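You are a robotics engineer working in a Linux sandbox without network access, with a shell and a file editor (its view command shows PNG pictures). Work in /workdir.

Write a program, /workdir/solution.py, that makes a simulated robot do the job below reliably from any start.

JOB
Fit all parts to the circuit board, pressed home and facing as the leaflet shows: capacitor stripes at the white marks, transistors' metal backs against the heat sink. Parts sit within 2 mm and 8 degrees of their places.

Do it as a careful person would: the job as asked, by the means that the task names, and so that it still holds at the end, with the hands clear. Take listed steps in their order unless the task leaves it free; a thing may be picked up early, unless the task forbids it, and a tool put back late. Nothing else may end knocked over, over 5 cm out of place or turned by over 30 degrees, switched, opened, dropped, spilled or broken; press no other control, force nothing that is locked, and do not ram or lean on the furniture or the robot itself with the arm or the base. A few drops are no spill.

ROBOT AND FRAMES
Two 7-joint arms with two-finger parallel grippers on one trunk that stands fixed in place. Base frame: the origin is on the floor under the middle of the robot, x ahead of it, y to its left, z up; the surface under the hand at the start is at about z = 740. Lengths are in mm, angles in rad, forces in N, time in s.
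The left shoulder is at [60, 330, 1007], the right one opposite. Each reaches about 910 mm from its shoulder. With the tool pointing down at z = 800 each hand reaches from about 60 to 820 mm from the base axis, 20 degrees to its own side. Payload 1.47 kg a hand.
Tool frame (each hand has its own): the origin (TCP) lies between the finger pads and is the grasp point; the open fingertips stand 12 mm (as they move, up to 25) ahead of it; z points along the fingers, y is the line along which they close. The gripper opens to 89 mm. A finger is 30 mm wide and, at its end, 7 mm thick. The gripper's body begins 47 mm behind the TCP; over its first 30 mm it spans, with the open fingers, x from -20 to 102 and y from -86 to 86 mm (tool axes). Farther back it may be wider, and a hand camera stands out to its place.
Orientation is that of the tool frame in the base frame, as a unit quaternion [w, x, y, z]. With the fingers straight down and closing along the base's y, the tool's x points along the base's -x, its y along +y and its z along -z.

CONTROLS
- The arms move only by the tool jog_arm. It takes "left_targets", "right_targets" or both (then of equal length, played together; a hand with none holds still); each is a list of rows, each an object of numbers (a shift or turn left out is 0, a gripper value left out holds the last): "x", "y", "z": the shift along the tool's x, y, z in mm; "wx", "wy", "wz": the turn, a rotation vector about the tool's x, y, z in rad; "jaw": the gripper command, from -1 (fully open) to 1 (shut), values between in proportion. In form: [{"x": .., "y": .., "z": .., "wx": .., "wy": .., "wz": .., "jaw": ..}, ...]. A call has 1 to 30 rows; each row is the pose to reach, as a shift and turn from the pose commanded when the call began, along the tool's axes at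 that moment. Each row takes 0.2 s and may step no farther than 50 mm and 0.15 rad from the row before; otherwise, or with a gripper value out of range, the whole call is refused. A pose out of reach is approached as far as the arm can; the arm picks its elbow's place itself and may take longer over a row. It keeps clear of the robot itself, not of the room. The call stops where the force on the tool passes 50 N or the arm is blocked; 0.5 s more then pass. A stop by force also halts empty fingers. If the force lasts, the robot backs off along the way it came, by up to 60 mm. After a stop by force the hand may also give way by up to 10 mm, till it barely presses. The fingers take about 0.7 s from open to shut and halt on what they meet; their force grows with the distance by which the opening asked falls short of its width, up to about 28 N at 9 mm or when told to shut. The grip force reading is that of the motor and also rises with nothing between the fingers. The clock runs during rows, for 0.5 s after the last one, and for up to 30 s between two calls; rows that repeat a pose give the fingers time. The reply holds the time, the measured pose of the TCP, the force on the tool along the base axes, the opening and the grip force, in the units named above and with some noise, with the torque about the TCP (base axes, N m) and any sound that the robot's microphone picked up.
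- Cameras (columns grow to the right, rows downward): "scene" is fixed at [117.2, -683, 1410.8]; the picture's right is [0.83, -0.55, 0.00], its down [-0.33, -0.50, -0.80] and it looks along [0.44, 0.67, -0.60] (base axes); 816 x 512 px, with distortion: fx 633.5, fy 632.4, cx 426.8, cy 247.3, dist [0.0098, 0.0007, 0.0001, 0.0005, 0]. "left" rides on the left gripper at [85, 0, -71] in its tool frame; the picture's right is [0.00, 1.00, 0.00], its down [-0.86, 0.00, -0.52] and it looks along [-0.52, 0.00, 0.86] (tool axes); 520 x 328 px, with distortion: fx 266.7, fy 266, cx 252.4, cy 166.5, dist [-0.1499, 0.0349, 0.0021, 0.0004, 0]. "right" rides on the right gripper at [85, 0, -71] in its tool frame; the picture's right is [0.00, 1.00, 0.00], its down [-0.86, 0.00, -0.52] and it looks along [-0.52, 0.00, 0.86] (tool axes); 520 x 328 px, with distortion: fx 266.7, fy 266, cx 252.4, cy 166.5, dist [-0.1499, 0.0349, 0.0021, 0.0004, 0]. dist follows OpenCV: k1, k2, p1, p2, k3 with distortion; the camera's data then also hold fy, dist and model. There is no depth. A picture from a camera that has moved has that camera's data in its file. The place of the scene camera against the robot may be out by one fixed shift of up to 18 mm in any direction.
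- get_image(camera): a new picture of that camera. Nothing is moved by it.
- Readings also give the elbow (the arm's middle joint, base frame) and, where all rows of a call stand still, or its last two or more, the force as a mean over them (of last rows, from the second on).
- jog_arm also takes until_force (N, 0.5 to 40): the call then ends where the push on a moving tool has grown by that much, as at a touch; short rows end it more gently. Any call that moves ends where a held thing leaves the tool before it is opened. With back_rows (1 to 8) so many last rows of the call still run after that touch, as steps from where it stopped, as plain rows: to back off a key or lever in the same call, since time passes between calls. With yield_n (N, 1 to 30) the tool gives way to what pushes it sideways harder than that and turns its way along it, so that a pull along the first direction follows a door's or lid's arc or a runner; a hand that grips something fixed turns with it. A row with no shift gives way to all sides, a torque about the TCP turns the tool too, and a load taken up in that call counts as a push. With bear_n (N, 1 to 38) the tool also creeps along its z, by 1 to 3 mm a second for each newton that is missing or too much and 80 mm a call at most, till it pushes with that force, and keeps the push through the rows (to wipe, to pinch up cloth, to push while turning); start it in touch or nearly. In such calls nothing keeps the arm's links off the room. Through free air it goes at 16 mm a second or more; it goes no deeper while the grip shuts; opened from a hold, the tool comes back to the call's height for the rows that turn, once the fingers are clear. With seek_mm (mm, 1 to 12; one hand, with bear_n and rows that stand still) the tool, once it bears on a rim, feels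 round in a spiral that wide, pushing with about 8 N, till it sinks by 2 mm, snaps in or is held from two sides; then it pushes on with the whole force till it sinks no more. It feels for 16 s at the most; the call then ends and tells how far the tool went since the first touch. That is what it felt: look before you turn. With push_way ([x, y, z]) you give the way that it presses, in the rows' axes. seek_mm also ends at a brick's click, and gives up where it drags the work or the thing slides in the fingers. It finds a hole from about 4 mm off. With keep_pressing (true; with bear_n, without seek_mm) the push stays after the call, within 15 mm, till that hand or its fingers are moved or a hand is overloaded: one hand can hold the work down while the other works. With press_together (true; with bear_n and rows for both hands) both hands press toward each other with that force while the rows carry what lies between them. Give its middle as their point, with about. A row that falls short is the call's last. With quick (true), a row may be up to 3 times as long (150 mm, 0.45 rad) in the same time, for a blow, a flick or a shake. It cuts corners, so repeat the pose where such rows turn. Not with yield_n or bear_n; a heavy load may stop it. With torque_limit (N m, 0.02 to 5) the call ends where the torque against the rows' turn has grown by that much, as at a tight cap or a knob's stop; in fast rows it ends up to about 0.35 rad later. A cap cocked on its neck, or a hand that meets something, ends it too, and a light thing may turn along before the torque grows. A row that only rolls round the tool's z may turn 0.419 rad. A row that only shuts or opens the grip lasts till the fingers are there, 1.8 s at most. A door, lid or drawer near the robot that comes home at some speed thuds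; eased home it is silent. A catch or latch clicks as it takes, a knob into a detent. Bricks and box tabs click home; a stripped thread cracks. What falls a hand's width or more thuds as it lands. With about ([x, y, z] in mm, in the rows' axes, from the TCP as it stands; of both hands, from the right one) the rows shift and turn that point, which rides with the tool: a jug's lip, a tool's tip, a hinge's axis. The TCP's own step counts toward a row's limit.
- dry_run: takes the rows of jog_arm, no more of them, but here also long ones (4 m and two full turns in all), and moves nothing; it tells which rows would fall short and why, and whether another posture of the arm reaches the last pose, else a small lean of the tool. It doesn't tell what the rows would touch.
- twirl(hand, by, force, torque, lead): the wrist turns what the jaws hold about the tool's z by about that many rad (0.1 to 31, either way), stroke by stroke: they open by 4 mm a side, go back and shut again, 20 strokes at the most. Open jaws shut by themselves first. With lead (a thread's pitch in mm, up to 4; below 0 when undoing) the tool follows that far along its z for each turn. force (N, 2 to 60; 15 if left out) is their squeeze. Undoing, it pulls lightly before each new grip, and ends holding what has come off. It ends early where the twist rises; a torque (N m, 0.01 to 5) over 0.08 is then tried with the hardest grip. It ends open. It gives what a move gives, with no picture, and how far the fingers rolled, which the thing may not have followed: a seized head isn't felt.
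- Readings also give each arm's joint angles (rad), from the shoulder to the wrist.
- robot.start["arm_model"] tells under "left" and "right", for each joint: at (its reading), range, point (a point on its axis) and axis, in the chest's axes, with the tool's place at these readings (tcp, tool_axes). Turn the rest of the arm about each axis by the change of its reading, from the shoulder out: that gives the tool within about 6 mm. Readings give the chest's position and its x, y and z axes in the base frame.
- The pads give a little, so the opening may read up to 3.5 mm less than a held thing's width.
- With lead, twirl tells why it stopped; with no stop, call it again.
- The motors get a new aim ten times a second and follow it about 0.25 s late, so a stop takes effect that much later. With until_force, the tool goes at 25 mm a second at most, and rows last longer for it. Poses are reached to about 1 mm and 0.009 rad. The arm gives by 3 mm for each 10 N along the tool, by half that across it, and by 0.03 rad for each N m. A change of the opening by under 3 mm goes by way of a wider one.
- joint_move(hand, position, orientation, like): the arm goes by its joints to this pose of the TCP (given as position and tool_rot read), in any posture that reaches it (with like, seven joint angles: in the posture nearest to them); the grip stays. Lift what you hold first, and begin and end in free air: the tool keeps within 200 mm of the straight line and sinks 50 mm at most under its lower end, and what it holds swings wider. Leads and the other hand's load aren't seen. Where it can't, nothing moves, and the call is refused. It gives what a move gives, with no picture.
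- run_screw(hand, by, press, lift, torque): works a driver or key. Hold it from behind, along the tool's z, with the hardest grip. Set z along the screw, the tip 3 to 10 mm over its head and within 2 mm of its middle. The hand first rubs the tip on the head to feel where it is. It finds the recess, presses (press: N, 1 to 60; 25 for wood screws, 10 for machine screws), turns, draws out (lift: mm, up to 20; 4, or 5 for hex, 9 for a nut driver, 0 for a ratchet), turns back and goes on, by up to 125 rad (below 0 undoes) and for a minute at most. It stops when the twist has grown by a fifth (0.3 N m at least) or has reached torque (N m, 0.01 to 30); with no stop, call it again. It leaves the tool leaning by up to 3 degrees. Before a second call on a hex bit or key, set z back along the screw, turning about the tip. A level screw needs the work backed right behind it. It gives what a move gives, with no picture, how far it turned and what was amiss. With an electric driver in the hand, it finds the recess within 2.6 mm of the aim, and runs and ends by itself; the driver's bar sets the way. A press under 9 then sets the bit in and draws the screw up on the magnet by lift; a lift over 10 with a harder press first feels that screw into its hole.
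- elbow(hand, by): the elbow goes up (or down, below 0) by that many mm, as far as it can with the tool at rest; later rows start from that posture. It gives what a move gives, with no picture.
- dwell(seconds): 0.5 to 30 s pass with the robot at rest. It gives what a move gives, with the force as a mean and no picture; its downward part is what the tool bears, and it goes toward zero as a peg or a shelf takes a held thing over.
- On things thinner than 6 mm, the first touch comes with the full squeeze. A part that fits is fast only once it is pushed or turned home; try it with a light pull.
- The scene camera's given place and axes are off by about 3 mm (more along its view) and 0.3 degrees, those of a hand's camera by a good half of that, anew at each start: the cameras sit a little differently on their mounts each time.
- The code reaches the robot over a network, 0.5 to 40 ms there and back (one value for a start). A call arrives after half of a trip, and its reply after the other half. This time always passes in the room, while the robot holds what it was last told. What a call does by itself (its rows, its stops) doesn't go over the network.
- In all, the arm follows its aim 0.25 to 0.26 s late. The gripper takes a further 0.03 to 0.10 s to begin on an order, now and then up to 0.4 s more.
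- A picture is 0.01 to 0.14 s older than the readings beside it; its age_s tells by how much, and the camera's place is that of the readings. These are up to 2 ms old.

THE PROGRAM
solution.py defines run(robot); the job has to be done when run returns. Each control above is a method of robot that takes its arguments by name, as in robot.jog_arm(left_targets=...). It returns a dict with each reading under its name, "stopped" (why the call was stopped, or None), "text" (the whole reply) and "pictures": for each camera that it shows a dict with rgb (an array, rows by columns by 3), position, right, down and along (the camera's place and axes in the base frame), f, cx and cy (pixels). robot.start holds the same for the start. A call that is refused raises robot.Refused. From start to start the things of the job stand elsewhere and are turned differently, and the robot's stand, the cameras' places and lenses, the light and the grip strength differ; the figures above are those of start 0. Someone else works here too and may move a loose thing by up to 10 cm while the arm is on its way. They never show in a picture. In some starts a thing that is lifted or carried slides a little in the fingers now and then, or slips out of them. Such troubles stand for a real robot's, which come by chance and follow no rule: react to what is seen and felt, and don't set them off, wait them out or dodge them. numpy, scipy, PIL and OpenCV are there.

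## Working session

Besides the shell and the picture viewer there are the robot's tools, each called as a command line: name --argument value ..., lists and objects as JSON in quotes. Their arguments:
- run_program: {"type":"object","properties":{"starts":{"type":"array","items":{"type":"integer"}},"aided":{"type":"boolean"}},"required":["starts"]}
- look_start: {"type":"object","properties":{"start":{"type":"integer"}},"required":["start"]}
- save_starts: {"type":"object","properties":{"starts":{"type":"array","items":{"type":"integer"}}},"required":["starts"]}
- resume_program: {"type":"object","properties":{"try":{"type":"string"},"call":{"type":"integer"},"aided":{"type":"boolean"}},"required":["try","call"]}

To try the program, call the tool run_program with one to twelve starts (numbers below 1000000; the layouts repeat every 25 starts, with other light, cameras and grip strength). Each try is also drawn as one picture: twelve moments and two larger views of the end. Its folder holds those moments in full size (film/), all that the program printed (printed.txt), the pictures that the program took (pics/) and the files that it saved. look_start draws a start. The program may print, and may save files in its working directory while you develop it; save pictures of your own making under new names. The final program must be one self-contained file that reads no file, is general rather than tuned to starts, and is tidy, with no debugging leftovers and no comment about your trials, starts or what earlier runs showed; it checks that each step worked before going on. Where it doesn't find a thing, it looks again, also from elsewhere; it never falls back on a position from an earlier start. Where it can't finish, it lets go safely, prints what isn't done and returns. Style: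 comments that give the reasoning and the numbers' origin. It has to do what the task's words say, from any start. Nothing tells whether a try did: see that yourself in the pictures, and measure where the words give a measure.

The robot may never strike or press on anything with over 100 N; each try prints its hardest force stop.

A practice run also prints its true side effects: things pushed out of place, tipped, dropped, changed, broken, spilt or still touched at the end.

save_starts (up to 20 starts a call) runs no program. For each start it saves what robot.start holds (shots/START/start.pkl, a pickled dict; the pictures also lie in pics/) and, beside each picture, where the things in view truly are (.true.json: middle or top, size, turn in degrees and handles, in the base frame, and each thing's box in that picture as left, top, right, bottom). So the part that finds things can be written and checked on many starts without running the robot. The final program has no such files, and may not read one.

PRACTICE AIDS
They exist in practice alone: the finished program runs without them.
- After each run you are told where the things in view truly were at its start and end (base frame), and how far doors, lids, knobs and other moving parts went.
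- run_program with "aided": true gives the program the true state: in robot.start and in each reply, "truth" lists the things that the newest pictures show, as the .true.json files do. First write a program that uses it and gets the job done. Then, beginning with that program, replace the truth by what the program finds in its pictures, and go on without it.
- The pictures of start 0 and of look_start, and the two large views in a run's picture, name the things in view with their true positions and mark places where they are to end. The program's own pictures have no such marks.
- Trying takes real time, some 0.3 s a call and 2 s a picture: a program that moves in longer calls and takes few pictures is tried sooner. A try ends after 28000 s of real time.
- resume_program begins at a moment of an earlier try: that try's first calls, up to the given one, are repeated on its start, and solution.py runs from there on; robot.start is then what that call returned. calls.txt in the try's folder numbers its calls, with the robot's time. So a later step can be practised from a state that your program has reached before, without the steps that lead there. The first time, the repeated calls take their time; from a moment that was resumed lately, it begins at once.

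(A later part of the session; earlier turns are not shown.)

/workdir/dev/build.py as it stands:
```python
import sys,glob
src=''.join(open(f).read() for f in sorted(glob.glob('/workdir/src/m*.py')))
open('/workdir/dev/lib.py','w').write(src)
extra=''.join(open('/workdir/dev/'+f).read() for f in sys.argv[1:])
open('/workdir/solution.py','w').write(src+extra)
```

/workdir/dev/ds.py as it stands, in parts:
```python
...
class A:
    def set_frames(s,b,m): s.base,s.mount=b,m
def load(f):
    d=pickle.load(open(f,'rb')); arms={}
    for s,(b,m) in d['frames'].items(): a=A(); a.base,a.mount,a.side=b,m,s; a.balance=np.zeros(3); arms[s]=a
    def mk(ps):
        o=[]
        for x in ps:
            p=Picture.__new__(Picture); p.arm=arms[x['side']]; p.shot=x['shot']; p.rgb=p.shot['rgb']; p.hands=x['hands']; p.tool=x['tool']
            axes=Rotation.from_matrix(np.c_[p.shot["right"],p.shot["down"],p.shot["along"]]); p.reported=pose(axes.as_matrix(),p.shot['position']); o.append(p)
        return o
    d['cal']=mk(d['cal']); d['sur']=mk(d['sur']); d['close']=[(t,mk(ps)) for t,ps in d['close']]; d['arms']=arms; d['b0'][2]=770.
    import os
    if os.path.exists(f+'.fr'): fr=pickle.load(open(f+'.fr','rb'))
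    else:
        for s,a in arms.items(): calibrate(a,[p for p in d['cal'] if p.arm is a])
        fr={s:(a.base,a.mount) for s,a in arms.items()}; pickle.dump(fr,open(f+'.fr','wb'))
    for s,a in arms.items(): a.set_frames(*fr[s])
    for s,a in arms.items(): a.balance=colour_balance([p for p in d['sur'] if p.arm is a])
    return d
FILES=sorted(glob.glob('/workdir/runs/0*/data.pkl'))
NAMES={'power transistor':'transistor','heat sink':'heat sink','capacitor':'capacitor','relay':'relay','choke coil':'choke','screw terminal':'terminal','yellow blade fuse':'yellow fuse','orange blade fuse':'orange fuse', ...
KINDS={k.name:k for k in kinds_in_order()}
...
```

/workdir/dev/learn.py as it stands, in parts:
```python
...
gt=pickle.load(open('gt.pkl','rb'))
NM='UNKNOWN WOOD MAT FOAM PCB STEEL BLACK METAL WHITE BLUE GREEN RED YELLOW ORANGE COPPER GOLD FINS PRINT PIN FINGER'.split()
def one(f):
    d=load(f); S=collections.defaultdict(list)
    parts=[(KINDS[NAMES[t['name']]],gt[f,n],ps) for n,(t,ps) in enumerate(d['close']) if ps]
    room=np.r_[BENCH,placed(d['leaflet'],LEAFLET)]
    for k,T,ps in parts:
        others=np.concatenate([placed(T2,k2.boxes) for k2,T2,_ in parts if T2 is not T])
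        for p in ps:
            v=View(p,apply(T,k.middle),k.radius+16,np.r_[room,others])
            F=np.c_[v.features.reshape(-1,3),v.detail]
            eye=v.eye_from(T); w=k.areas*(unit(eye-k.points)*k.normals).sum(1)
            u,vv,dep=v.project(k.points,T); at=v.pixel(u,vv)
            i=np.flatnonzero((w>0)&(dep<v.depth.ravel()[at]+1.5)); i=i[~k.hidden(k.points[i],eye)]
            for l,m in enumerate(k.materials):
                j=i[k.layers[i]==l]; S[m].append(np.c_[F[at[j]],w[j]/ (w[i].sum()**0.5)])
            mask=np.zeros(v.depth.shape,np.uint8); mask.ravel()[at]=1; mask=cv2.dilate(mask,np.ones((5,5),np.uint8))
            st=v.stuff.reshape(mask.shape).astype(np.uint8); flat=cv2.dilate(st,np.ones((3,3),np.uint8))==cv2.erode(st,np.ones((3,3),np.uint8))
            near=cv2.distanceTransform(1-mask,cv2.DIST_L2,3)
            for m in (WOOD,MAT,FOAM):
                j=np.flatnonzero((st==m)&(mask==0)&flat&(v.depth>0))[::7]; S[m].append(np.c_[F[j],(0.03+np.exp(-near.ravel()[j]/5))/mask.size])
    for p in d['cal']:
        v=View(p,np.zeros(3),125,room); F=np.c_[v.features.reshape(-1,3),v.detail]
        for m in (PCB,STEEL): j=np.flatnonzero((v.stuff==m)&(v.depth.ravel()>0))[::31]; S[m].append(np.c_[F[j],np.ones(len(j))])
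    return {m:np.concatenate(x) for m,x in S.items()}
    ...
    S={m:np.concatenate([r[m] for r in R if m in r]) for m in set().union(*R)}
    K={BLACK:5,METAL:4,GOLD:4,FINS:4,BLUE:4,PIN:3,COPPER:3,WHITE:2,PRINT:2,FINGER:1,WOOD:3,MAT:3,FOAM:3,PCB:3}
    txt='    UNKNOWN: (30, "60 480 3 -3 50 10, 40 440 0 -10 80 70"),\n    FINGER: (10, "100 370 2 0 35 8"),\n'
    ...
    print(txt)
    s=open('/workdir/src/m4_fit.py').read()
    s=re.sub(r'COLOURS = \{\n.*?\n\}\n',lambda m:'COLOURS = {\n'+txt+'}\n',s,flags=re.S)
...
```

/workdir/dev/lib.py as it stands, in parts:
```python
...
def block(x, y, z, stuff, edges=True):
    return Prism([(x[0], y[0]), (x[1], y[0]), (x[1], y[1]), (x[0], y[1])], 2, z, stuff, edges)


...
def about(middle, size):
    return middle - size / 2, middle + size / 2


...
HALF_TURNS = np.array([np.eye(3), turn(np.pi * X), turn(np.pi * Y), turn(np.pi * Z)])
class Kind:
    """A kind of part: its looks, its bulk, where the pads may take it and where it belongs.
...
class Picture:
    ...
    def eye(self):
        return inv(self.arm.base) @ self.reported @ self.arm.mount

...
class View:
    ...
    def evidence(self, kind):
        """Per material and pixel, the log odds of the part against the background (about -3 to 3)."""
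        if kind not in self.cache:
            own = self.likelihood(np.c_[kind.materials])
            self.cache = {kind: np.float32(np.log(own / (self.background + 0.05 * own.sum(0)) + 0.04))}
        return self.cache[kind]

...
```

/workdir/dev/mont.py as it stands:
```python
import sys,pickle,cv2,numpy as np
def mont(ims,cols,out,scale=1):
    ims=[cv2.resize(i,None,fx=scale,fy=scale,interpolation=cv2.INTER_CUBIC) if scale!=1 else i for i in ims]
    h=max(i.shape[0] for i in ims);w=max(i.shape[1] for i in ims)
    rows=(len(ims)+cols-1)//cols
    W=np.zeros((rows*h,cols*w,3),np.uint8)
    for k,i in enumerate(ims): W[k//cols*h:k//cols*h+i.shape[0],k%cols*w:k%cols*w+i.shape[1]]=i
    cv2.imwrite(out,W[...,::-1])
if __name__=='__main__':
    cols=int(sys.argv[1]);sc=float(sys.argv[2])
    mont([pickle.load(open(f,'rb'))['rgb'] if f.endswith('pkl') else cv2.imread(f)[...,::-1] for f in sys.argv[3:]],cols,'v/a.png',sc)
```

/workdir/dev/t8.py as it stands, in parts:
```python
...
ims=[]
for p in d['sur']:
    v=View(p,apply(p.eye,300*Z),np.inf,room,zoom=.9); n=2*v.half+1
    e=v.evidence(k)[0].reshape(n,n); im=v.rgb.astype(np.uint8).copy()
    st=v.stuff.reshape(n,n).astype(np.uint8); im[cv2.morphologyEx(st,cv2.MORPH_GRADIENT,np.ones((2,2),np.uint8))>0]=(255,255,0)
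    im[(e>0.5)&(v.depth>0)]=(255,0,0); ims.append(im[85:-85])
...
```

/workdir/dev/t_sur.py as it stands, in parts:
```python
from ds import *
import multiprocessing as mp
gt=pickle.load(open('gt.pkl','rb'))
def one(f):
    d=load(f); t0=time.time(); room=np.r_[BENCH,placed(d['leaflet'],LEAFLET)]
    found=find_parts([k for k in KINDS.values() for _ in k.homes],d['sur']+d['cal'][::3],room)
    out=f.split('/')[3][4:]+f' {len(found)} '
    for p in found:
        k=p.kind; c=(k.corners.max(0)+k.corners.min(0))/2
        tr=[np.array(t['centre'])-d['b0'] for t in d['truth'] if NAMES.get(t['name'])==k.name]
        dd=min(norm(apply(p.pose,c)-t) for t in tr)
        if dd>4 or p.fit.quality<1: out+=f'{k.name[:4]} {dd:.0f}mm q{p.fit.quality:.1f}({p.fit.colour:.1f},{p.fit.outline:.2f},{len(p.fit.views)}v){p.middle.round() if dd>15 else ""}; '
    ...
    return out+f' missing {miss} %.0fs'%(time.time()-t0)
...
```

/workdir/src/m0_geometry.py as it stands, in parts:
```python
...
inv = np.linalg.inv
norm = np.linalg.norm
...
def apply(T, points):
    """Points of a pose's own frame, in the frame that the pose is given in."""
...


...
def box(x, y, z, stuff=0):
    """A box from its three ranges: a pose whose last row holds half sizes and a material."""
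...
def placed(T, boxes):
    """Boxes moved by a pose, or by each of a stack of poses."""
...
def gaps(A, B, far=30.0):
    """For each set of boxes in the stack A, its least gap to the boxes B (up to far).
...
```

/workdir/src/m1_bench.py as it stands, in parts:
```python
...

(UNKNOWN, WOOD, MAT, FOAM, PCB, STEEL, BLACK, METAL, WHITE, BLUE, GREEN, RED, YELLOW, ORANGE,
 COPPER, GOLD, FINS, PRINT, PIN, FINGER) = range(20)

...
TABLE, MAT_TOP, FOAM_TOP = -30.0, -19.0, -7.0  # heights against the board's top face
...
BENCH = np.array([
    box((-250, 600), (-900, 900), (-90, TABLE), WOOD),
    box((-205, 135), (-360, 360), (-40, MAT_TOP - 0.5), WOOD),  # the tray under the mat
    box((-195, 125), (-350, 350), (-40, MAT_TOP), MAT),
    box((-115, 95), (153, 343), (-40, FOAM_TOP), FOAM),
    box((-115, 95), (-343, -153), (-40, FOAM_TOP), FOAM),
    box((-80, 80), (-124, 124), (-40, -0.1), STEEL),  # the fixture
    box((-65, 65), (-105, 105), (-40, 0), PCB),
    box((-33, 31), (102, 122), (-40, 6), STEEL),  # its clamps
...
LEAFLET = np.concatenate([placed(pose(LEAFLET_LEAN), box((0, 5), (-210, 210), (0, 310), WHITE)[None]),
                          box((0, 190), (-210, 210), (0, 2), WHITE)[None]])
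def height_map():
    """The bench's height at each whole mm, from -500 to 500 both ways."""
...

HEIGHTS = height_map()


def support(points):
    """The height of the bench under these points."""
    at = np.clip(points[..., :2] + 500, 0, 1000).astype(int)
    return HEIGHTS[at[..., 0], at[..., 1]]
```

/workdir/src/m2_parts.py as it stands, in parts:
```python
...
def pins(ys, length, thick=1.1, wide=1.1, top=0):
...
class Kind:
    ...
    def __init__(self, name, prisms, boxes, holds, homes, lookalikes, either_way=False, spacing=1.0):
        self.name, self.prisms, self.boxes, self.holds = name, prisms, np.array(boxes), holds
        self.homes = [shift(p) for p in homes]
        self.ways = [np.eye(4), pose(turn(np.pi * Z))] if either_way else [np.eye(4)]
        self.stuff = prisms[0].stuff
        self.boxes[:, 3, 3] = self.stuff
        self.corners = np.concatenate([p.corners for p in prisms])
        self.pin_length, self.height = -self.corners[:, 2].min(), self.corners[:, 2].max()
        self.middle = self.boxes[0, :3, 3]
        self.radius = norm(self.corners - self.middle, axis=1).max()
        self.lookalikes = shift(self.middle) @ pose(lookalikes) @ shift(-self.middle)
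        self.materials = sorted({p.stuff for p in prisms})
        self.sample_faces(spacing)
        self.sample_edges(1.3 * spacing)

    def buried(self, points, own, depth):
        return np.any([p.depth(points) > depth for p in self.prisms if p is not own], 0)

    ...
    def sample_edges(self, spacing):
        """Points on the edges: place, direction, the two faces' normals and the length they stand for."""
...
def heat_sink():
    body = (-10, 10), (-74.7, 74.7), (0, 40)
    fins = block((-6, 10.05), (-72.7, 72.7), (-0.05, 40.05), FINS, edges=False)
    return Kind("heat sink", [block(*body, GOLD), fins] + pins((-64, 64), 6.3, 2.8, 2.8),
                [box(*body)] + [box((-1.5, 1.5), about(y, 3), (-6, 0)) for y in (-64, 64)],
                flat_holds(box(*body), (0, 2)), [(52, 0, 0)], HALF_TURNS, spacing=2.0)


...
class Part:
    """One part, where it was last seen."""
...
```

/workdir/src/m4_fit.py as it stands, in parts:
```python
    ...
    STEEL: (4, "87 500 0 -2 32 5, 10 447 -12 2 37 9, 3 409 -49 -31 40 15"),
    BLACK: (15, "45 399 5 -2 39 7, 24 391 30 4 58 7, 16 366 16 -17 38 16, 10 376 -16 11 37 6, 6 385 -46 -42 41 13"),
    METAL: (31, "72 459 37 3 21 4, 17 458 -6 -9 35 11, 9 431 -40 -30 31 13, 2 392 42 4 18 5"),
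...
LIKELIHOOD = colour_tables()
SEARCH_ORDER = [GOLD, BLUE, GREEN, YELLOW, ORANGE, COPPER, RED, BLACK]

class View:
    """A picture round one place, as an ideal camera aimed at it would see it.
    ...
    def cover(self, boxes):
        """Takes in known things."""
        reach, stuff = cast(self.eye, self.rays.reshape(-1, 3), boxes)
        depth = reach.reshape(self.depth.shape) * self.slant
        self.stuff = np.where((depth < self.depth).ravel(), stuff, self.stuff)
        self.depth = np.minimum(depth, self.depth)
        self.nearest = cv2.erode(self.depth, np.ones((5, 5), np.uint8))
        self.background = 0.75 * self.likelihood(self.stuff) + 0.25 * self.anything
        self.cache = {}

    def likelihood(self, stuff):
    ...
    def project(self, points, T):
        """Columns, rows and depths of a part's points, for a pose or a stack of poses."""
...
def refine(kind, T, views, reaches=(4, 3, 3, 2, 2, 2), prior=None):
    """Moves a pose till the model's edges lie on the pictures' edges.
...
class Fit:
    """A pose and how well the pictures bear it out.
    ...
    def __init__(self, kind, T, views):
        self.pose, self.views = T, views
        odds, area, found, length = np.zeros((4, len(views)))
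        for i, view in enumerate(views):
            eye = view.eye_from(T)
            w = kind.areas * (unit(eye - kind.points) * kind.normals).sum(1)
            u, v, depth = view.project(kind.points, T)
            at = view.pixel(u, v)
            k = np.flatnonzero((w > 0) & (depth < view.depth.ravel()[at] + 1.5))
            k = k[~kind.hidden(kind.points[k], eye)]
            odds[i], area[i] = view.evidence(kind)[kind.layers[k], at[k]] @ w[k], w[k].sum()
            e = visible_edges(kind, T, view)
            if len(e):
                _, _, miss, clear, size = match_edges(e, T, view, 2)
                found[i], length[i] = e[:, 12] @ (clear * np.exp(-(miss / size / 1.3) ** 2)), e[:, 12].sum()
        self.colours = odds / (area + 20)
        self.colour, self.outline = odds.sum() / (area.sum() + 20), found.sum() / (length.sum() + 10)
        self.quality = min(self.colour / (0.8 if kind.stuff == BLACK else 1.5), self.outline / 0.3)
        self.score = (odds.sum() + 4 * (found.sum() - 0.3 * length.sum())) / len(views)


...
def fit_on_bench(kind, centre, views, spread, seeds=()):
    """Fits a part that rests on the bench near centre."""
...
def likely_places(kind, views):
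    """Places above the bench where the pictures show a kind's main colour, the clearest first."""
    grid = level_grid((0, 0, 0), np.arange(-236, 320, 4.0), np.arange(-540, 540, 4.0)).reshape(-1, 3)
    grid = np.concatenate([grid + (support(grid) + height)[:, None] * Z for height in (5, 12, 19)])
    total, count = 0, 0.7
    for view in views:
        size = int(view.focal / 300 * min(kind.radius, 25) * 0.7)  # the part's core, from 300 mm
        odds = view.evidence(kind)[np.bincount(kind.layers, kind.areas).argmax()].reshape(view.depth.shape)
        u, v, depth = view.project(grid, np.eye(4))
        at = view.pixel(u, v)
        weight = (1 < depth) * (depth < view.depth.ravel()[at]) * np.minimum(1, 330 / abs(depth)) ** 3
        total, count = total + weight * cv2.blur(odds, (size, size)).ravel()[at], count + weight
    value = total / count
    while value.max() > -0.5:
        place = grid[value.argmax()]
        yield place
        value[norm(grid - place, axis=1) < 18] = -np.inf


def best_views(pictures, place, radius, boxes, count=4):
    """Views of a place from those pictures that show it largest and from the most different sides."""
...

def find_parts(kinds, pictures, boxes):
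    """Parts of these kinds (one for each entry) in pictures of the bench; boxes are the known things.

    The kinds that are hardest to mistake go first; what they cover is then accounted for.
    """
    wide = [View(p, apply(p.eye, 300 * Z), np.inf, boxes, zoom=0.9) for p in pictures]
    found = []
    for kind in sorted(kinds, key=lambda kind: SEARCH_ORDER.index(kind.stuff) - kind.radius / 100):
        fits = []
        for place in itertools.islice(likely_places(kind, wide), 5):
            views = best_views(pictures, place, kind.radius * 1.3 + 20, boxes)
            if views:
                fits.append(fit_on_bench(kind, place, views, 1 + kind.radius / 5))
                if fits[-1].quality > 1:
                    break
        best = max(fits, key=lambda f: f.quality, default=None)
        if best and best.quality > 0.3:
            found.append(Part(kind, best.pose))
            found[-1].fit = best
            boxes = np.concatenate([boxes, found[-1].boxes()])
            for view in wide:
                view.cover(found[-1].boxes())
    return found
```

View /workdir/v/a.png

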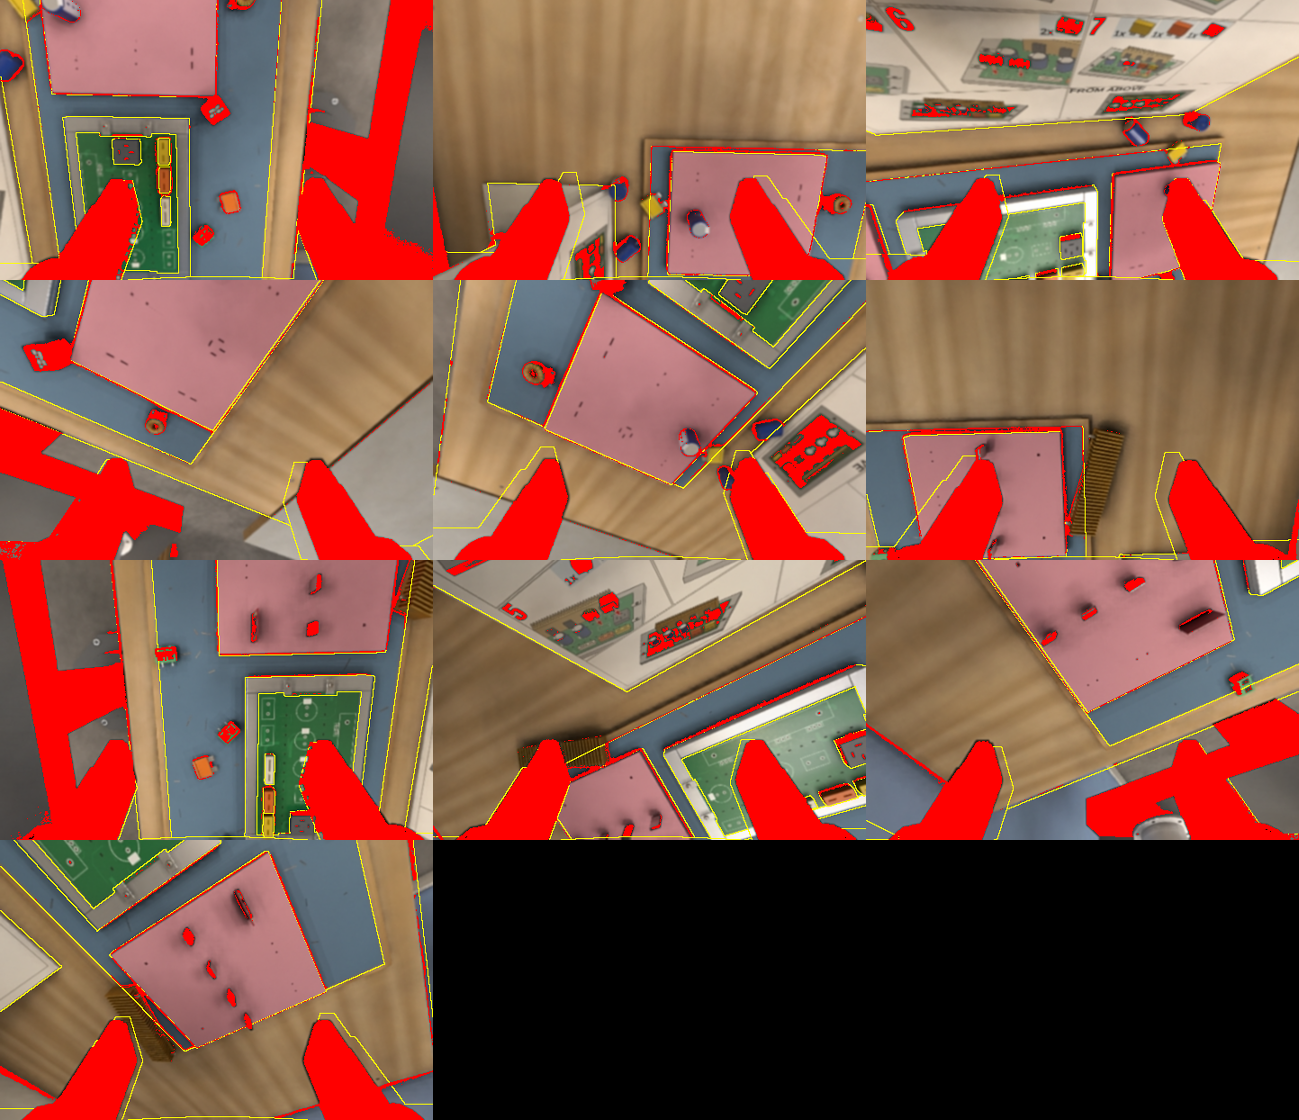

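```bash
cd /workdir; export OMP_NUM_THREADS=1 OPENBLAS_NUM_THREADS=1; python3 - <<'E'
s=open('src/m1_bench.py').read()
s=s.replace("box((-250, 600)","box((-235, 600)")
open('src/m1_bench.py','w').write(s)
s=open('src/m2_parts.py').read()
s=s.replace('''        self.stuff = prisms[0].stuff
        self.boxes[:, 3, 3] = self.stuff
''','')
s=s.replace('''        self.sample_edges(1.3 * spacing)
''','''        self.sample_edges(1.3 * spacing)
        self.main = np.bincount(self.layers, self.areas).argmax()  # the material that shows most
        self.boxes[:, 3, 3] = self.stuff = self.materials[self.main]
''')
open('src/m2_parts.py','w').write(s)
s=open('src/m4_fit.py').read()
s=s.replace("SEARCH_ORDER = [GOLD,","SEARCH_ORDER = [FINS,")
s=s.replace("np.arange(-236, 320, 4.0)","np.arange(-220, 320, 4.0)")
s=s.replace("size = int(view.focal / 300 * min(kind.radius, 25) * 0.7)","size = int(view.focal / 300 * kind.boxes[0, 3, :3].prod() ** (1 / 3))")
s=s.replace("[np.bincount(kind.layers, kind.areas).argmax()]","[kind.main]")
a=s.index("def find_parts(")
s=s[:a]+'''def locate(kind, place, pictures, boxes, spread=3.0, seeds=()):
    """The best fit of a part that rests near a place, or None where no picture shows the place."""
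    fit = None
    for _ in range(3):
        views = best_views(pictures, place, kind.radius + 14 + 2 * spread, boxes)
        if not views:
            break
        fit = fit_on_bench(kind, place, views, spread, seeds)
        moved, place, seeds = norm(apply(fit.pose, kind.middle) - place), apply(fit.pose, kind.middle), [fit.pose]
        if moved < 12:  # else the views may have cut the part off
            break
    return fit


def find_parts(kinds, pictures, boxes):
    """Parts of these kinds (one for each entry) in pictures of the bench; boxes are the known things.

    The kinds that are hardest to mistake go first; what they cover is then accounted for.
    """
    wide = [View(p, apply(p.eye, 300 * Z), np.inf, boxes, zoom=0.9) for p in pictures]
    found = []
    for kind in sorted(kinds, key=lambda kind: SEARCH_ORDER.index(kind.stuff) - kind.radius / 100):
        best, quality = None, 0.55
        for place in itertools.islice(likely_places(kind, wide), 5):
            fit = locate(kind, place, pictures, boxes, kind.radius / 5)
            if fit and fit.quality > quality and gaps(placed(fit.pose, kind.boxes[:1])[None], boxes)[0] > -5:
                best, quality = Part(kind, fit.pose), fit.quality
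                best.fit = fit
            if quality > 1.2:
                break
        if best:
            found.append(best)
            boxes = np.concatenate([boxes, best.boxes()])
            for view in wide:
                view.cover(best.boxes())
    return found
'''
open('src/m4_fit.py','w').write(s)
s=open('dev/ds.py').read()
s=s.replace("    for s,a in arms.items(): a.set_frames(*fr[s])\n","    for s,a in arms.items(): a.set_frames(*fr[s])\n    for p in d['cal']+d['sur']+[p for _,ps in d['close'] for p in ps]: p.hands=placed(inv(p.arm.base)@d['frames'][p.arm.side][0],p.hands)\n")
open('dev/ds.py','w').write(s)
E
python3 dev/build.py x_collect.py; cd dev; python3 t_sur.py
```

```text
start0 13 tran 1mm q0.8(0.6,0.59,4v); tran 5mm q0.6(0.5,0.54,3v);  missing ['transistor'] 85s
start11 11 rela 10mm q1.5(1.6,0.45,2v);  missing ['transistor'] 60s
start18 13 logi 2mm q0.8(1.2,0.60,4v); tran 75mm q0.9(0.7,0.45,2v)[ 70. 349. -12.];  missing ['transistor'] 65s
start2 11 chok 481mm q1.1(1.8,0.34,4v)[152. 222. -17.]; logi 2mm q0.9(1.3,0.63,4v);  missing ['transistor', 'heat sink'] 102s
start22 12 chok 1mm q1.0(1.4,0.54,2v);  missing ['transistor'] 63s
start24 9 oran 481mm q1.0(1.6,0.35,3v)[ 62. 246.   1.];  missing ['transistor', 'heat sink', 'relay'] 95s
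start3 12 tran 80mm q0.6(0.5,0.56,2v)[ 77. 348.  -8.];  missing ['transistor', 'relay'] 75s
start4 13 chok 1mm q1.0(1.5,0.62,3v); tran 160mm q0.6(0.5,0.41,2v)[ 84.  42. -12.]; tran 110mm q0.6(0.8,0.18,3v)[102. 339. -16.];  missing ['transistor'] 48s
start7 12 oran 1mm q1.0(1.5,0.66,4v); tran 29mm q0.8(0.6,0.43,3v)[  6. 348. -13.];  missing ['transistor'] 57s
start8 12 logi 3mm q1.0(1.5,0.46,4v); tran 34mm q1.8(1.4,0.53,2v)[  9. 347. -14.]; tran 77mm q0.7(0.8,0.20,3v)[ 75. 345.  -5.];  missing ['transistor', 'relay'] 48s
start9 13 tran 1mm q0.9(0.7,0.70,4v);  missing ['transistor'] 59s
```

```bash
cd /workdir/dev; export OMP_NUM_THREADS=1 OPENBLAS_NUM_THREADS=1; cat > t9.py <<'E'
from ds import *
gt=pickle.load(open('gt.pkl','rb'))
for arg in sys.argv[1:]:
    st,name=arg.split(':')
    f=[f for f in FILES if f'start{st}/' in f][0]; d=load(f); k=[k for k in KINDS.values() if name in k.name][0]; room=np.r_[BENCH,placed(d['leaflet'],LEAFLET)]
    boxes=np.concatenate([room]+[placed(gt[f,n],KINDS[NAMES[t['name']]].boxes) for n,(t,ps) in enumerate(d['close']) if ps and NAMES[t['name']]!=k.name])
    P=d['sur']+d['cal'][::3]; wide=[View(p,apply(p.eye,300*Z),np.inf,boxes,zoom=.9) for p in P]
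    tr=[np.array(t['centre'])-d['b0'] for t in d['truth'] if NAMES.get(t['name'])==k.name]
    print(arg,np.round(tr).tolist())
    for pl in itertools.islice(likely_places(k,wide),4):
        fit=locate(k,pl,P,boxes,k.radius/5)
        print('   ',pl,fit and (apply(fit.pose,k.middle).round(),round(fit.colour,2),round(fit.outline,2),len(fit.views),gaps(placed(fit.pose,k.boxes[:1])[None],boxes).round(1)))
    for t in tr[:2]:
        fit=locate(k,t,P,boxes,k.radius/5)
        print('    T',fit and (apply(fit.pose,k.middle).round(),fit.colours,round(fit.outline,2),len(fit.views)))
E
python3 t9.py 11:trans 2:sink 24:sink 3:relay 8:relay 24:relay | sed 's/np.float64//g; s/array//g'
```

```text
11:trans [[-5.0, 325.0, 1.0], [-5.0, 277.0, 1.0], [-5.0, 229.0, 1.0], [-5.0, 181.0, 1.0]]
    [276. 300. -18.] None
    [296. 276. -25.] None
    [  96. -196.  -14.] (([  92., -206.,  -17.]), (0.87), (0.0), 2, ([-10.6]))
    [  96. -216.  -14.] (([ 100., -201.,  -12.]), (-0.43), (0.45), 4, ([-2.7]))
    T (([ -5., 324.,   8.]), ([0.25, 0.86, 1.15]), (0.55), 3)
    T (([ -5., 277.,   8.]), ([0.82, 1.18, 0.7 ]), (0.65), 3)
2:sink [[154.0, 287.0, -19.0]]
    [264. 256. -25.] None
    [316. 252. -18.] None
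    [248. 232. -25.] None
    [316. 228. -18.] None
    T (([157., 287., -19.]), ([2.56, 2.41]), (0.52), 2)
24:sink [[65.0, 250.0, 8.0]]
    [ 72. 216.  12.] (([ 64., 250.,  10.]), (2.31), (0.57), 4, ([-3.6]))
    [ 76. 244.  12.] (([ 64., 250.,  10.]), (2.35), (0.56), 4, ([-4.4]))
    [ 68. 316.  12.] (([ 64., 250.,  10.]), (2.31), (0.57), 4, ([-3.7]))
    [ 72. 196.  12.] (([ 64., 250.,  10.]), (2.32), (0.57), 4, ([-3.7]))
    T (([ 64., 250.,  10.]), ([2.15, 2.12, 2.44, 2.38]), (0.57), 4)
3:relay [[-142.0, -300.0, -2.0]]
    [ -4. 176.   5.] (([  7., 177.,  11.]), (-1.93), (0.18), 4, ([-3.9]))
    [224. 260. -25.] None
    [ 80.  40. -14.] None
    [ -96. -152.  -14.] (([-105., -163.,    4.]), (-2.63), (0.07), 4, ([-1.9]))
    T (([-142., -300.,    3.]), ([1.32, 1.03, 1.32, 1.58]), (0.68), 4)
8:relay [[-185.0, -153.0, -2.0]]
    [ 60. 344. -14.] None
    [ 80.  64. -14.] None
    [ 80.  348.  -14.5] (([ 70., 332.,   5.]), (-0.07), (0.23), 3, ([-23.3]))
    [120. 272.  -7.] None
    T (([-185., -153.,    3.]), ([0.71, 1.18]), (0.68), 2)
24:relay [[-162.0, -419.0, -16.0]]
    [ 220. -240.  -25.] None
    [ 220. -220.  -18.] None
    [ 224. -260.  -11.] (([ 244., -238.,  -12.]), (0.37), (0.13), 2, ([-3.9]))
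    [ 76. 248.  -2.] None
    T (([-159., -425.,  -18.]), ([0.86]), (0.67), 1)
```

```bash
cd /workdir; export OMP_NUM_THREADS=1 OPENBLAS_NUM_THREADS=1; python3 - <<'E'
s=open('src/m4_fit.py').read()
s=s.replace('''.reshape(view.depth.shape)
        u, v, depth = view.project(grid, np.eye(4))''','''
        # The fingers, the leaflet's drawings and the room have all sorts of colours.
        odds = np.where(np.isin(view.stuff, (UNKNOWN, FINGER, WHITE)), -1.5, odds).reshape(view.depth.shape)
        u, v, depth = view.project(grid, np.eye(4))''')
s=s.replace("weight = (1 < depth) * (depth < view.depth.ravel()[at])","weight = (1 < depth) * (depth < view.nearest.ravel()[at] + 3)")
s=s.replace("    while value.max() > -0.5:","    while value.max() > -0.8:")
s=s.replace("kind.boxes[:1])[None], boxes)[0] > -5:","kind.boxes[:1])[None], boxes)[0] > -7:")
s=s.replace("self.colour / (0.8 if kind.stuff == BLACK else 1.5), self.outline / 0.3)","self.colour / (0.6 if kind.stuff == BLACK else 1.3), self.outline / 0.35)")
open('src/m4_fit.py','w').write(s)
E
python3 dev/build.py x_collect.py; cd dev; cat > t10.py <<'E'
from ds import *
gt=pickle.load(open('gt.pkl','rb'))
sets=[]
for f in FILES:
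    d=load(f)
    for n,(t,ps) in enumerate(d['close']):
        if t['name']=='heat sink': T=gt[f,n]; sets.append((T,[View(p,apply(T,(0,0,20)),95,BENCH) for p in ps]))
def mk(H,L,W,D,pl):
    body = (-D, D), (-W, W), (40-H, 40)
    fins = block((-6, D+.05), (-W+2, W-2), (40-H-.05, 40.05), FINS, edges=False)
    return Kind("heat sink", [block(*body, GOLD), fins] + [block(about(0,pl),about(y,pl),(40-H-L,40-H),PIN) for y in (-64,64)],[box(*body)],[], [(52, 0, 0)], HALF_TURNS, spacing=2.0)
for a in [(40,6,74.7,10,2.8),(39,7,74.7,10,2.8),(38,8,74.7,10,2.8),(37,9,74.7,10,2.8),(38,8,75,10,2.8),(38,8,74.4,10,2.8),(38,8,74.7,9.6,2.8),(38,8,74.7,10,2.3)]:
    k=mk(*a); F=[Fit(k,*refine(k,T,v)) for T,v in sets]; print(a,np.mean([f.outline for f in F]).round(3),np.mean([f.colour for f in F]).round(3))
E
python3 t10.py; python3 t_sur.py
```

```text
(40, 6, 74.7, 10, 2.8) 0.471 2.272
(39, 7, 74.7, 10, 2.8) 0.482 2.333
(38, 8, 74.7, 10, 2.8) 0.515 2.385
(37, 9, 74.7, 10, 2.8) 0.516 2.418
(38, 8, 75, 10, 2.8) 0.505 2.376
(38, 8, 74.4, 10, 2.8) 0.512 2.389
(38, 8, 74.7, 9.6, 2.8) 0.528 2.431
(38, 8, 74.7, 10, 2.3) 0.515 2.391
start0 11  missing ['transistor'] 78s
start11 12 tran 103mm q0.6(0.4,0.35,4v)[ 96. 176. -16.];  missing ['transistor'] 74s
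start18 13 logi 2mm q0.9(1.2,0.60,4v); tran 337mm q1.2(0.7,0.46,4v)[  26. -155.  -15.];  missing ['transistor'] 70s
start2 11  missing ['transistor'] 84s
start22 12  missing ['transistor'] 57s
start24 10  missing ['transistor', 'relay'] 91s
start3 10  missing ['transistor', 'relay'] 79s
start4 11  missing ['transistor'] 70s
start7 11  missing ['transistor'] 74s
start8 11 tran 366mm q1.1(0.7,0.40,4v)[ 118. -157.  -18.];  missing ['transistor', 'relay'] 80s
start9 11  missing ['transistor'] 74s
```

```bash
cd /workdir; export OMP_NUM_THREADS=1 OPENBLAS_NUM_THREADS=1; python3 - <<'E'
s=open('src/m2_parts.py').read()
s=s.replace("body = (-10, 10), (-74.7, 74.7), (0, 40)","body = (-9.7, 9.7), (-74.7, 74.7), (0, 37.6)").replace("(-6, 10.05), (-72.7, 72.7), (-0.05, 40.05)","(-6, 9.75), (-72.7, 72.7), (-0.05, 37.65)").replace("pins((-64, 64), 6.3, 2.8, 2.8)","pins((-64, 64), 8, 2.6, 2.6)").replace("about(y, 3), (-6, 0))","about(y, 3), (-8, 0))")
open('src/m2_parts.py','w').write(s)
s=open('src/m4_fit.py').read()
s=s.replace("    value = total / count\n","    value = total / count\n    likely_places.value=value.reshape(3,270,-1).max(0).copy()\n")
open('src/m4_fit.py','w').write(s)
E
python3 dev/build.py x_collect.py; cd dev; cat > t9.py <<'E'
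from ds import *
gt=pickle.load(open('gt.pkl','rb')); ims=[]
for arg in sys.argv[1:]:
    st,name=arg.split(':')
    f=[f for f in FILES if f'start{st}/' in f][0]; d=load(f); k=[k for k in KINDS.values() if name in k.name][0]; room=np.r_[BENCH,placed(d['leaflet'],LEAFLET)]
    boxes=np.concatenate([room]+[placed(gt[f,n],KINDS[NAMES[t['name']]].boxes) for n,(t,ps) in enumerate(d['close']) if ps and NAMES[t['name']]!=k.name])
    P=d['sur']+d['cal'][::3]; wide=[View(p,apply(p.eye,300*Z),np.inf,boxes,zoom=.9) for p in P]
    tr=[np.array(t['centre'])-d['b0'] for t in d['truth'] if NAMES.get(t['name'])==k.name]
    next(likely_places(k,wide)); V=likely_places.value
    im=cv2.applyColorMap(np.clip((V+3)*50,0,255).astype(np.uint8),cv2.COLORMAP_JET)[...,::-1]; im=cv2.resize(im,None,fx=2,fy=2,interpolation=0)
    for t in tr: cv2.circle(im,(int((t[0]+220)/2),int((t[1]+540)/2)),9,(255,255,255))
    ims.append(im)
mont(ims,4,'/workdir/v/a.png')
E
python3 t9.py 11:trans 3:trans 8:relay 24:relay
```

```text
(no output)
```

View /workdir/v/a.png

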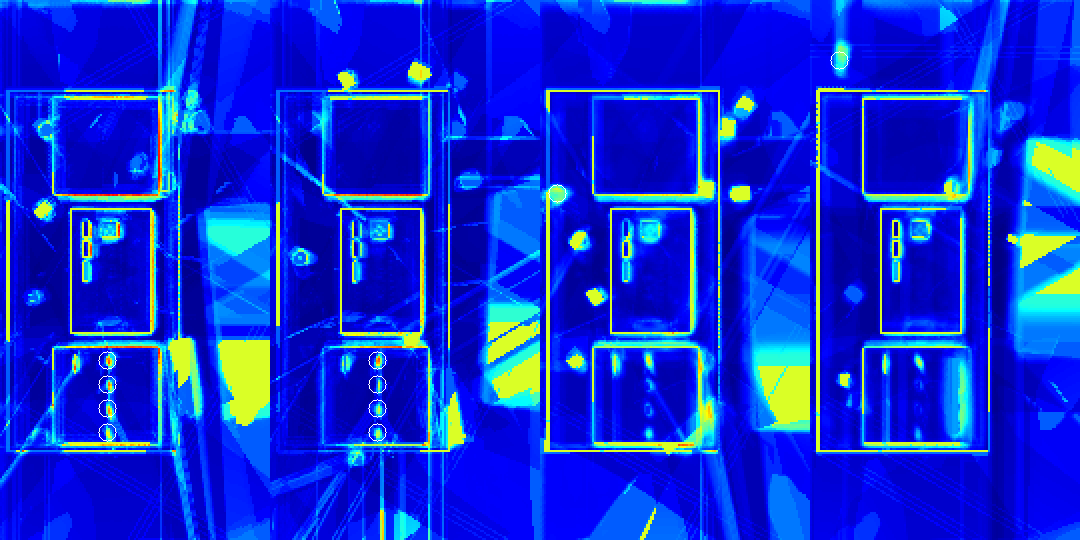

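```bash
cd /workdir; export OMP_NUM_THREADS=1 OPENBLAS_NUM_THREADS=1; python3 - <<'E'
s=open('src/m1_bench.py').read()
s=s.replace("PCB, STEEL, BLACK,","PCB, STEEL, SHADE, BLACK,").replace("range(20)","range(21)")
s=s.replace('''    box((-115, 95), (153, 343), (-40, FOAM_TOP), FOAM),
    box((-115, 95), (-343, -153), (-40, FOAM_TOP), FOAM),
    box((-80, 80), (-124, 124), (-40, -0.1), STEEL),  # the fixture
''','''    box((-114, 94), (154, 342), (-40, FOAM_TOP), FOAM),
    box((-114, 94), (-342, -154), (-40, FOAM_TOP), FOAM),
    box((-79, 79), (-123, 123), (-40, -0.1), STEEL),  # the fixture
    box((-115.5, 95.5), (152.5, 343.5), (-40, FOAM_TOP - 0.2), SHADE),  # the dark sides of these three
    box((-115.5, 95.5), (-343.5, -152.5), (-40, FOAM_TOP - 0.2), SHADE),
    box((-80.5, 80.5), (-124.5, 124.5), (-40, -0.3), SHADE),
''')
open('src/m1_bench.py','w').write(s)
s=open('src/m4_fit.py').read()
s=s.replace("    BLACK: (",'    SHADE: (10, "100 400 20 0 40 18"),\n    BLACK: (')
s=s.replace("    likely_places.value=value.reshape(3,270,-1).max(0).copy()\n","")
s=s.replace("total, count = 0, 0.7","total, count = -0.75, 0.5  # what no picture shows is not likely")
s=s.replace("(UNKNOWN, FINGER, WHITE)), -1.5, odds)","(UNKNOWN, FINGER, WHITE)), -1.5, odds)").replace("value.max() > -0.8","value.max() > -1.2")
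open('src/m4_fit.py','w').write(s)
s=open('dev/learn.py').read()
s=s.replace("PCB STEEL BLACK","PCB STEEL SHADE BLACK").replace("    for p in d['cal']:\n","    for p in d['sur']:\n        v=View(p,apply(p.eye,300*Z),np.inf,room,zoom=.9); j=np.flatnonzero((v.stuff==SHADE)&(v.depth.ravel()>0))[::3]; S[SHADE].append(np.c_[np.c_[v.features.reshape(-1,3),v.detail][j],np.ones(len(j))])\n    for p in d['cal']:\n").replace("K={BLACK:5,","K={SHADE:5,BLACK:5,")
open('dev/learn.py','w').write(s)
E
python3 dev/build.py x_collect.py; cd dev; python3 gt.py; python3 learn.py | grep SHADE:; python3 build.py x_collect.py; python3 t_sur.py
```

```text
    SHADE: (4, "32 438 -11 10 31 6, 27 488 -1 1 31 5, 19 496 30 5 21 5, 13 419 33 8 29 6, 8 434 13 10 41 6"),
start0 13 tran 5mm q1.0(0.6,0.57,3v);  missing ['transistor'] 59s
start11 14  missing ['transistor'] 54s
start18 14 tran 76mm q0.6(0.4,0.47,2v)[ 62. 348.  -7.]; tran 32mm q0.6(0.3,0.32,4v)[  5. 346. -17.];  missing ['transistor'] 53s
start2 13 rela 1mm q1.0(0.6,0.55,4v); tran 396mm q1.0(0.6,0.40,4v)[ 106. -194.  -18.];  missing ['transistor'] 86s
start22 12  missing ['transistor'] 46s
start24 12 tran 1mm q0.9(0.5,0.58,4v);  missing ['transistor', 'relay'] 94s
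start3 12 capa 6mm q1.2(1.6,0.50,4v); tran 80mm q0.6(0.4,0.55,2v)[ 76. 348.  -8.];  missing ['transistor', 'relay'] 74s
start4 12  missing ['transistor'] 71s
start7 12 tran 30mm q0.7(0.4,0.42,3v)[  6. 348. -15.];  missing ['transistor'] 86s
start8 13 term 5mm q1.5(2.2,0.52,4v); tran 35mm q1.5(1.1,0.54,3v)[ 11. 347. -15.]; tran 365mm q1.0(0.6,0.51,4v)[ 117. -164.  -16.];  missing ['transistor', 'relay'] 72s
start9 13  missing ['transistor'] 59s
```

```bash
cd /workdir/dev; export OMP_NUM_THREADS=1 OPENBLAS_NUM_THREADS=1; cat > t9.py <<'E'
from ds import *
gt=pickle.load(open('gt.pkl','rb')); ims=[]
for arg in sys.argv[1:]:
    st,name=arg.split(':')
    f=[f for f in FILES if f'start{st}/' in f][0]; d=load(f); k=[k for k in KINDS.values() if name in k.name][0]; room=np.r_[BENCH,placed(d['leaflet'],LEAFLET)]
    boxes=np.concatenate([room]+[placed(gt[f,n],KINDS[NAMES[t['name']]].boxes) for n,(t,ps) in enumerate(d['close']) if ps and NAMES[t['name']]!=k.name])
    P=d['sur']+d['cal'][::3]; wide=[View(p,apply(p.eye,300*Z),np.inf,boxes,zoom=.9) for p in P]
    tr=[np.array(t['centre'])-d['b0'] for t in d['truth'] if NAMES.get(t['name'])==k.name]
    pls=list(itertools.islice(likely_places(k,wide),14))
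    print(arg,' '.join('*' if min(norm(pl-t) for t in tr)<15 else '(%d,%d)'%tuple(pl[:2]) for pl in pls))
    for pl in [pl for pl in pls if min(norm(pl-t) for t in tr)>15][:2]+tr[:1]:
        vs=best_views(P,pl,40,boxes,2)
        for v in (vs*2)[:2]:
            n=2*v.half+1; im=cv2.resize(v.rgb.astype(np.uint8),(200,200),interpolation=cv2.INTER_CUBIC); e=cv2.resize(v.evidence(k)[k.main].reshape(n,n),(200,200))
            st_=cv2.resize(v.stuff.reshape(n,n).astype(np.uint8),(200,200),interpolation=0); im[(cv2.morphologyEx(st_,cv2.MORPH_GRADIENT,np.ones((2,2),np.uint8))>0)]=(255,255,0)
            im[(e>0.5)&(np.indices(e.shape).sum(0)%2==0)]=(255,0,0); ims.append(im)
mont(ims,6,'/workdir/v/a.png')
E
python3 t9.py 11:trans 3:trans 7:trans 8:relay 3:relay
```

```text
11:trans * (-40,-44) (16,-88) * * (-72,196) (-176,360) (-116,268) (-40,-76) * (84,80) (84,-80) (64,348) (84,-20)
3:trans * (84,348) (60,152) (16,-84) (84,40) (84,-20) (76,132) (84,8) (4,536) (84,96) (4,504) * (84,72) *
7:trans (-40,-76) (-40,-44) (4,-100) (0,348) (-56,348) * (140,-260) (28,348) (-28,348) (-84,348) (-116,0) (-152,60) (68,348) (48,348)
8:relay (64,348) (-4,180) (96,-168) (16,348) (84,348) (100,196) (-140,-48) (100,268) (-4,348) * (100,316) (-136,-72) (-40,-40) (100,288)
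3:relay (-4,176) (16,-84) (84,40) (76,132) (84,-20) (84,72) (-92,-152) (84,20) (84,0) (84,100) (40,128) (-8,328) * (56,152)
```

View /workdir/v/a.png

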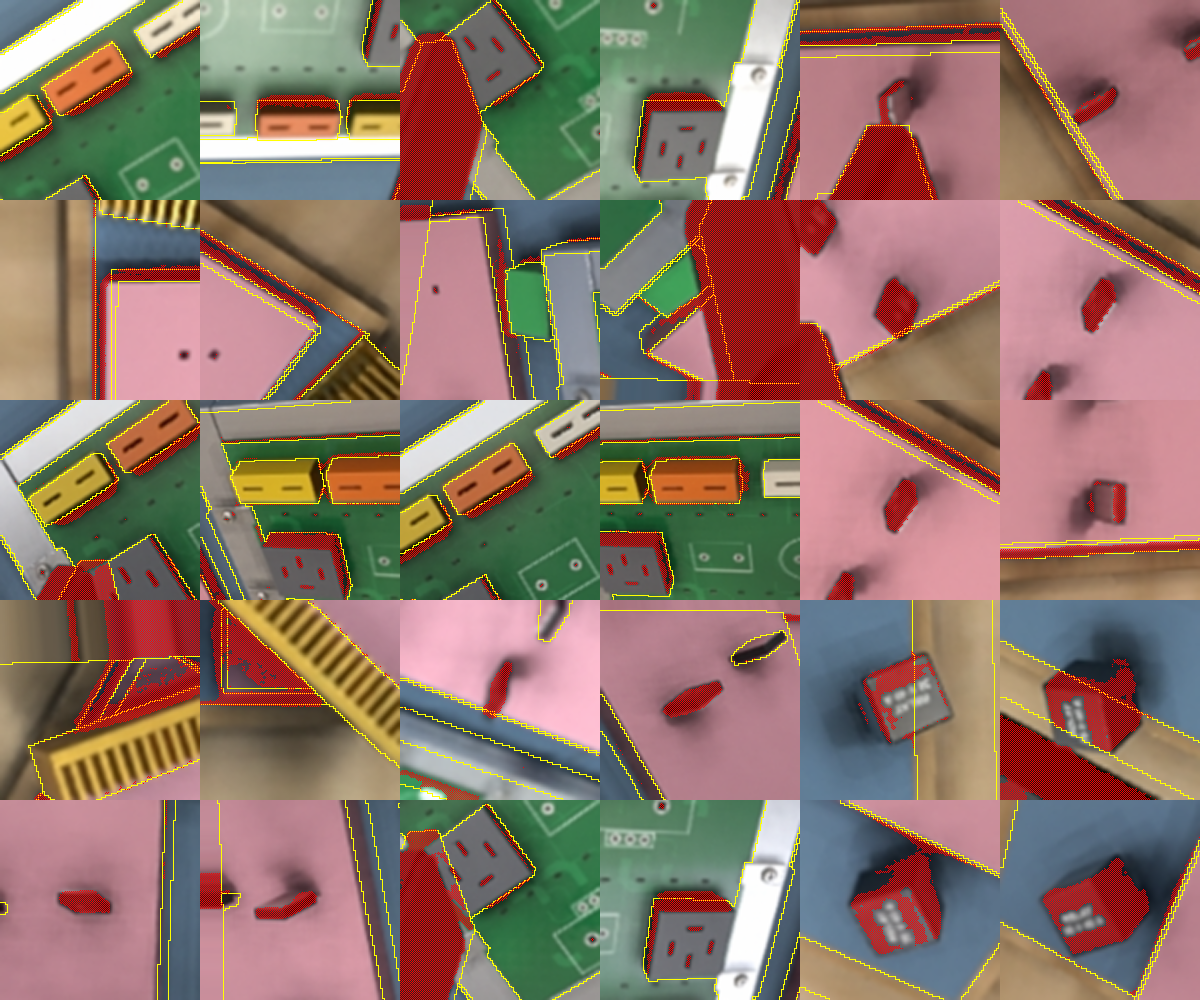

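```bash
cd /workdir; export OMP_NUM_THREADS=1 OPENBLAS_NUM_THREADS=1; python3 - <<'E'
import re
s=open('src/m1_bench.py').read()
s=s.replace("PCB, STEEL, SHADE, BLACK,","PCB, STEEL, BLACK,").replace("range(21)","range(20)")
a=s.index("    box((-114, 94), (154"); b=s.index("    box((-65, 65), (-105")
s=s[:a]+'''    box((-115, 95), (153, 343), (-40, FOAM_TOP), FOAM),
    box((-115, 95), (-343, -153), (-40, FOAM_TOP), FOAM),
    box((-80, 80), (-124, 124), (-40, -0.1), STEEL),  # the fixture
'''+s[b:]
s=s.replace('''HEIGHTS = height_map()


def support(points):
    """The height of the bench under these points."""
    at = np.clip(points[..., :2] + 500, 0, 1000).astype(int)
    return HEIGHTS[at[..., 0], at[..., 1]]
''','''HEIGHTS = height_map()
RIMS = cv2.dilate(HEIGHTS, np.ones((19, 19), np.uint8))  # the highest within 7 mm


def support(points, heights=HEIGHTS):
    """The height of the bench under these points."""
    at = np.clip(points[..., :2] + 500, 0, 1000).astype(int)
    return heights[at[..., 0], at[..., 1]]
''')
open('src/m1_bench.py','w').write(s)
s=open('src/m4_fit.py').read()
s=re.sub(r'    SHADE: .*\n','',s)
s=s.replace('''        self.background = 0.75 * self.likelihood(self.stuff) + 0.25 * self.anything
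''','''        # The sides and feet of the bench's steps lie in deep shade, so black means nothing there.
        points = self.eye + (self.rays * (self.depth / self.slant)[..., None]).reshape(-1, 3)
        crevice = support(points, RIMS) > points[:, 2] + 1
        self.background = 0.75 * self.likelihood(self.stuff) + 0.25 * self.anything + crevice * self.likelihood(BLACK)
''')
open('src/m4_fit.py','w').write(s)
s=open('dev/learn.py').read()
s=s.replace("PCB STEEL SHADE BLACK","PCB STEEL BLACK").replace("K={SHADE:5,","K={")
a=s.index("    for p in d['sur']:\n"); b=s.index("    for p in d['cal']:\n"); s=s[:a]+s[b:]
open('dev/learn.py','w').write(s)
E
python3 dev/build.py x_collect.py; cd dev; python3 t9.py 11:trans 3:trans 7:trans 8:relay 3:relay 24:trans 22:trans 2:trans;  python3 t_sur.py
```

```text
11:trans * * * (-72,196) (-176,360) (-116,268) * * (-128,-112) (280,300) (-144,-288) (96,-296) (96,-272) (24,-152)
3:trans * (4,536) (4,504) * * (4,484) (-148,-24) * (60,152) (32,-152) (52,-152) (-12,-152) (-164,-40) (8,-152)
7:trans * (140,-260) (-116,0) (-152,60) * (-132,-240) (92,-124) * (4,-100) (88,-152) (60,-152) (40,-152) (-12,-152) (16,-152)
8:relay (-4,180) (96,-168) (-140,-48) (64,348) * (-136,-72) (112,296) (112,276) (84,348) * (92,328) (100,196) (84,0) (80,332)
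3:relay (-4,176) (-8,328) * * (-76,184) (76,136) (-92,-152) (84,44) (84,24) (40,152) (60,-152) (60,152) (84,-8) (84,68)
24:trans * (68,-152) (-68,184) (16,-92) (76,288) (-8,-152) (20,-152) (96,-232) (48,152) (116,-360) (-68,-152) (-32,-152) * (72,152)
22:trans * (76,268) (76,248) (-96,-380) (80,-364) (76,200) (76,312) (76,288) (76,220) * (68,-180) (-208,-308) (-68,172) (-120,68)
2:trans * (-128,88) * (-140,-176) (12,-92) (132,-268) (136,-292) (160,-280) * (-136,-76) (-136,-44) (144,-256) (-128,-64) (-132,-160)
start0 14 tran 5mm q1.0(0.6,0.57,3v);  missing ['transistor'] 60s
start11 15  missing [] 49s
start18 15  missing [] 67s
start2 13 rela 1mm q1.0(0.6,0.56,4v);  missing ['transistor'] 78s
start22 12  missing ['transistor'] 54s
start24 14 tran 612mm q1.3(2.0,0.44,1v)[-157. -415.    3.]; tran 628mm q1.4(1.3,0.48,1v)[-166. -430.  -18.]; tran 1mm q0.9(0.5,0.58,4v); tran 616mm q0.8(0.5,0.56,1v)[-159. -420.  -18.];  missing ['relay'] 81s
start3 15  missing [] 68s
start4 13  missing ['transistor'] 66s
start7 14  missing ['transistor'] 73s
start8 14 term 5mm q1.5(2.2,0.52,4v); tran 166mm q0.9(0.5,0.30,3v)[-112.   53.  -18.]; tran 361mm q1.0(0.6,0.38,4v)[ 112. -158.  -16.];  missing ['transistor'] 73s
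start9 13  missing ['transistor'] 58s
```

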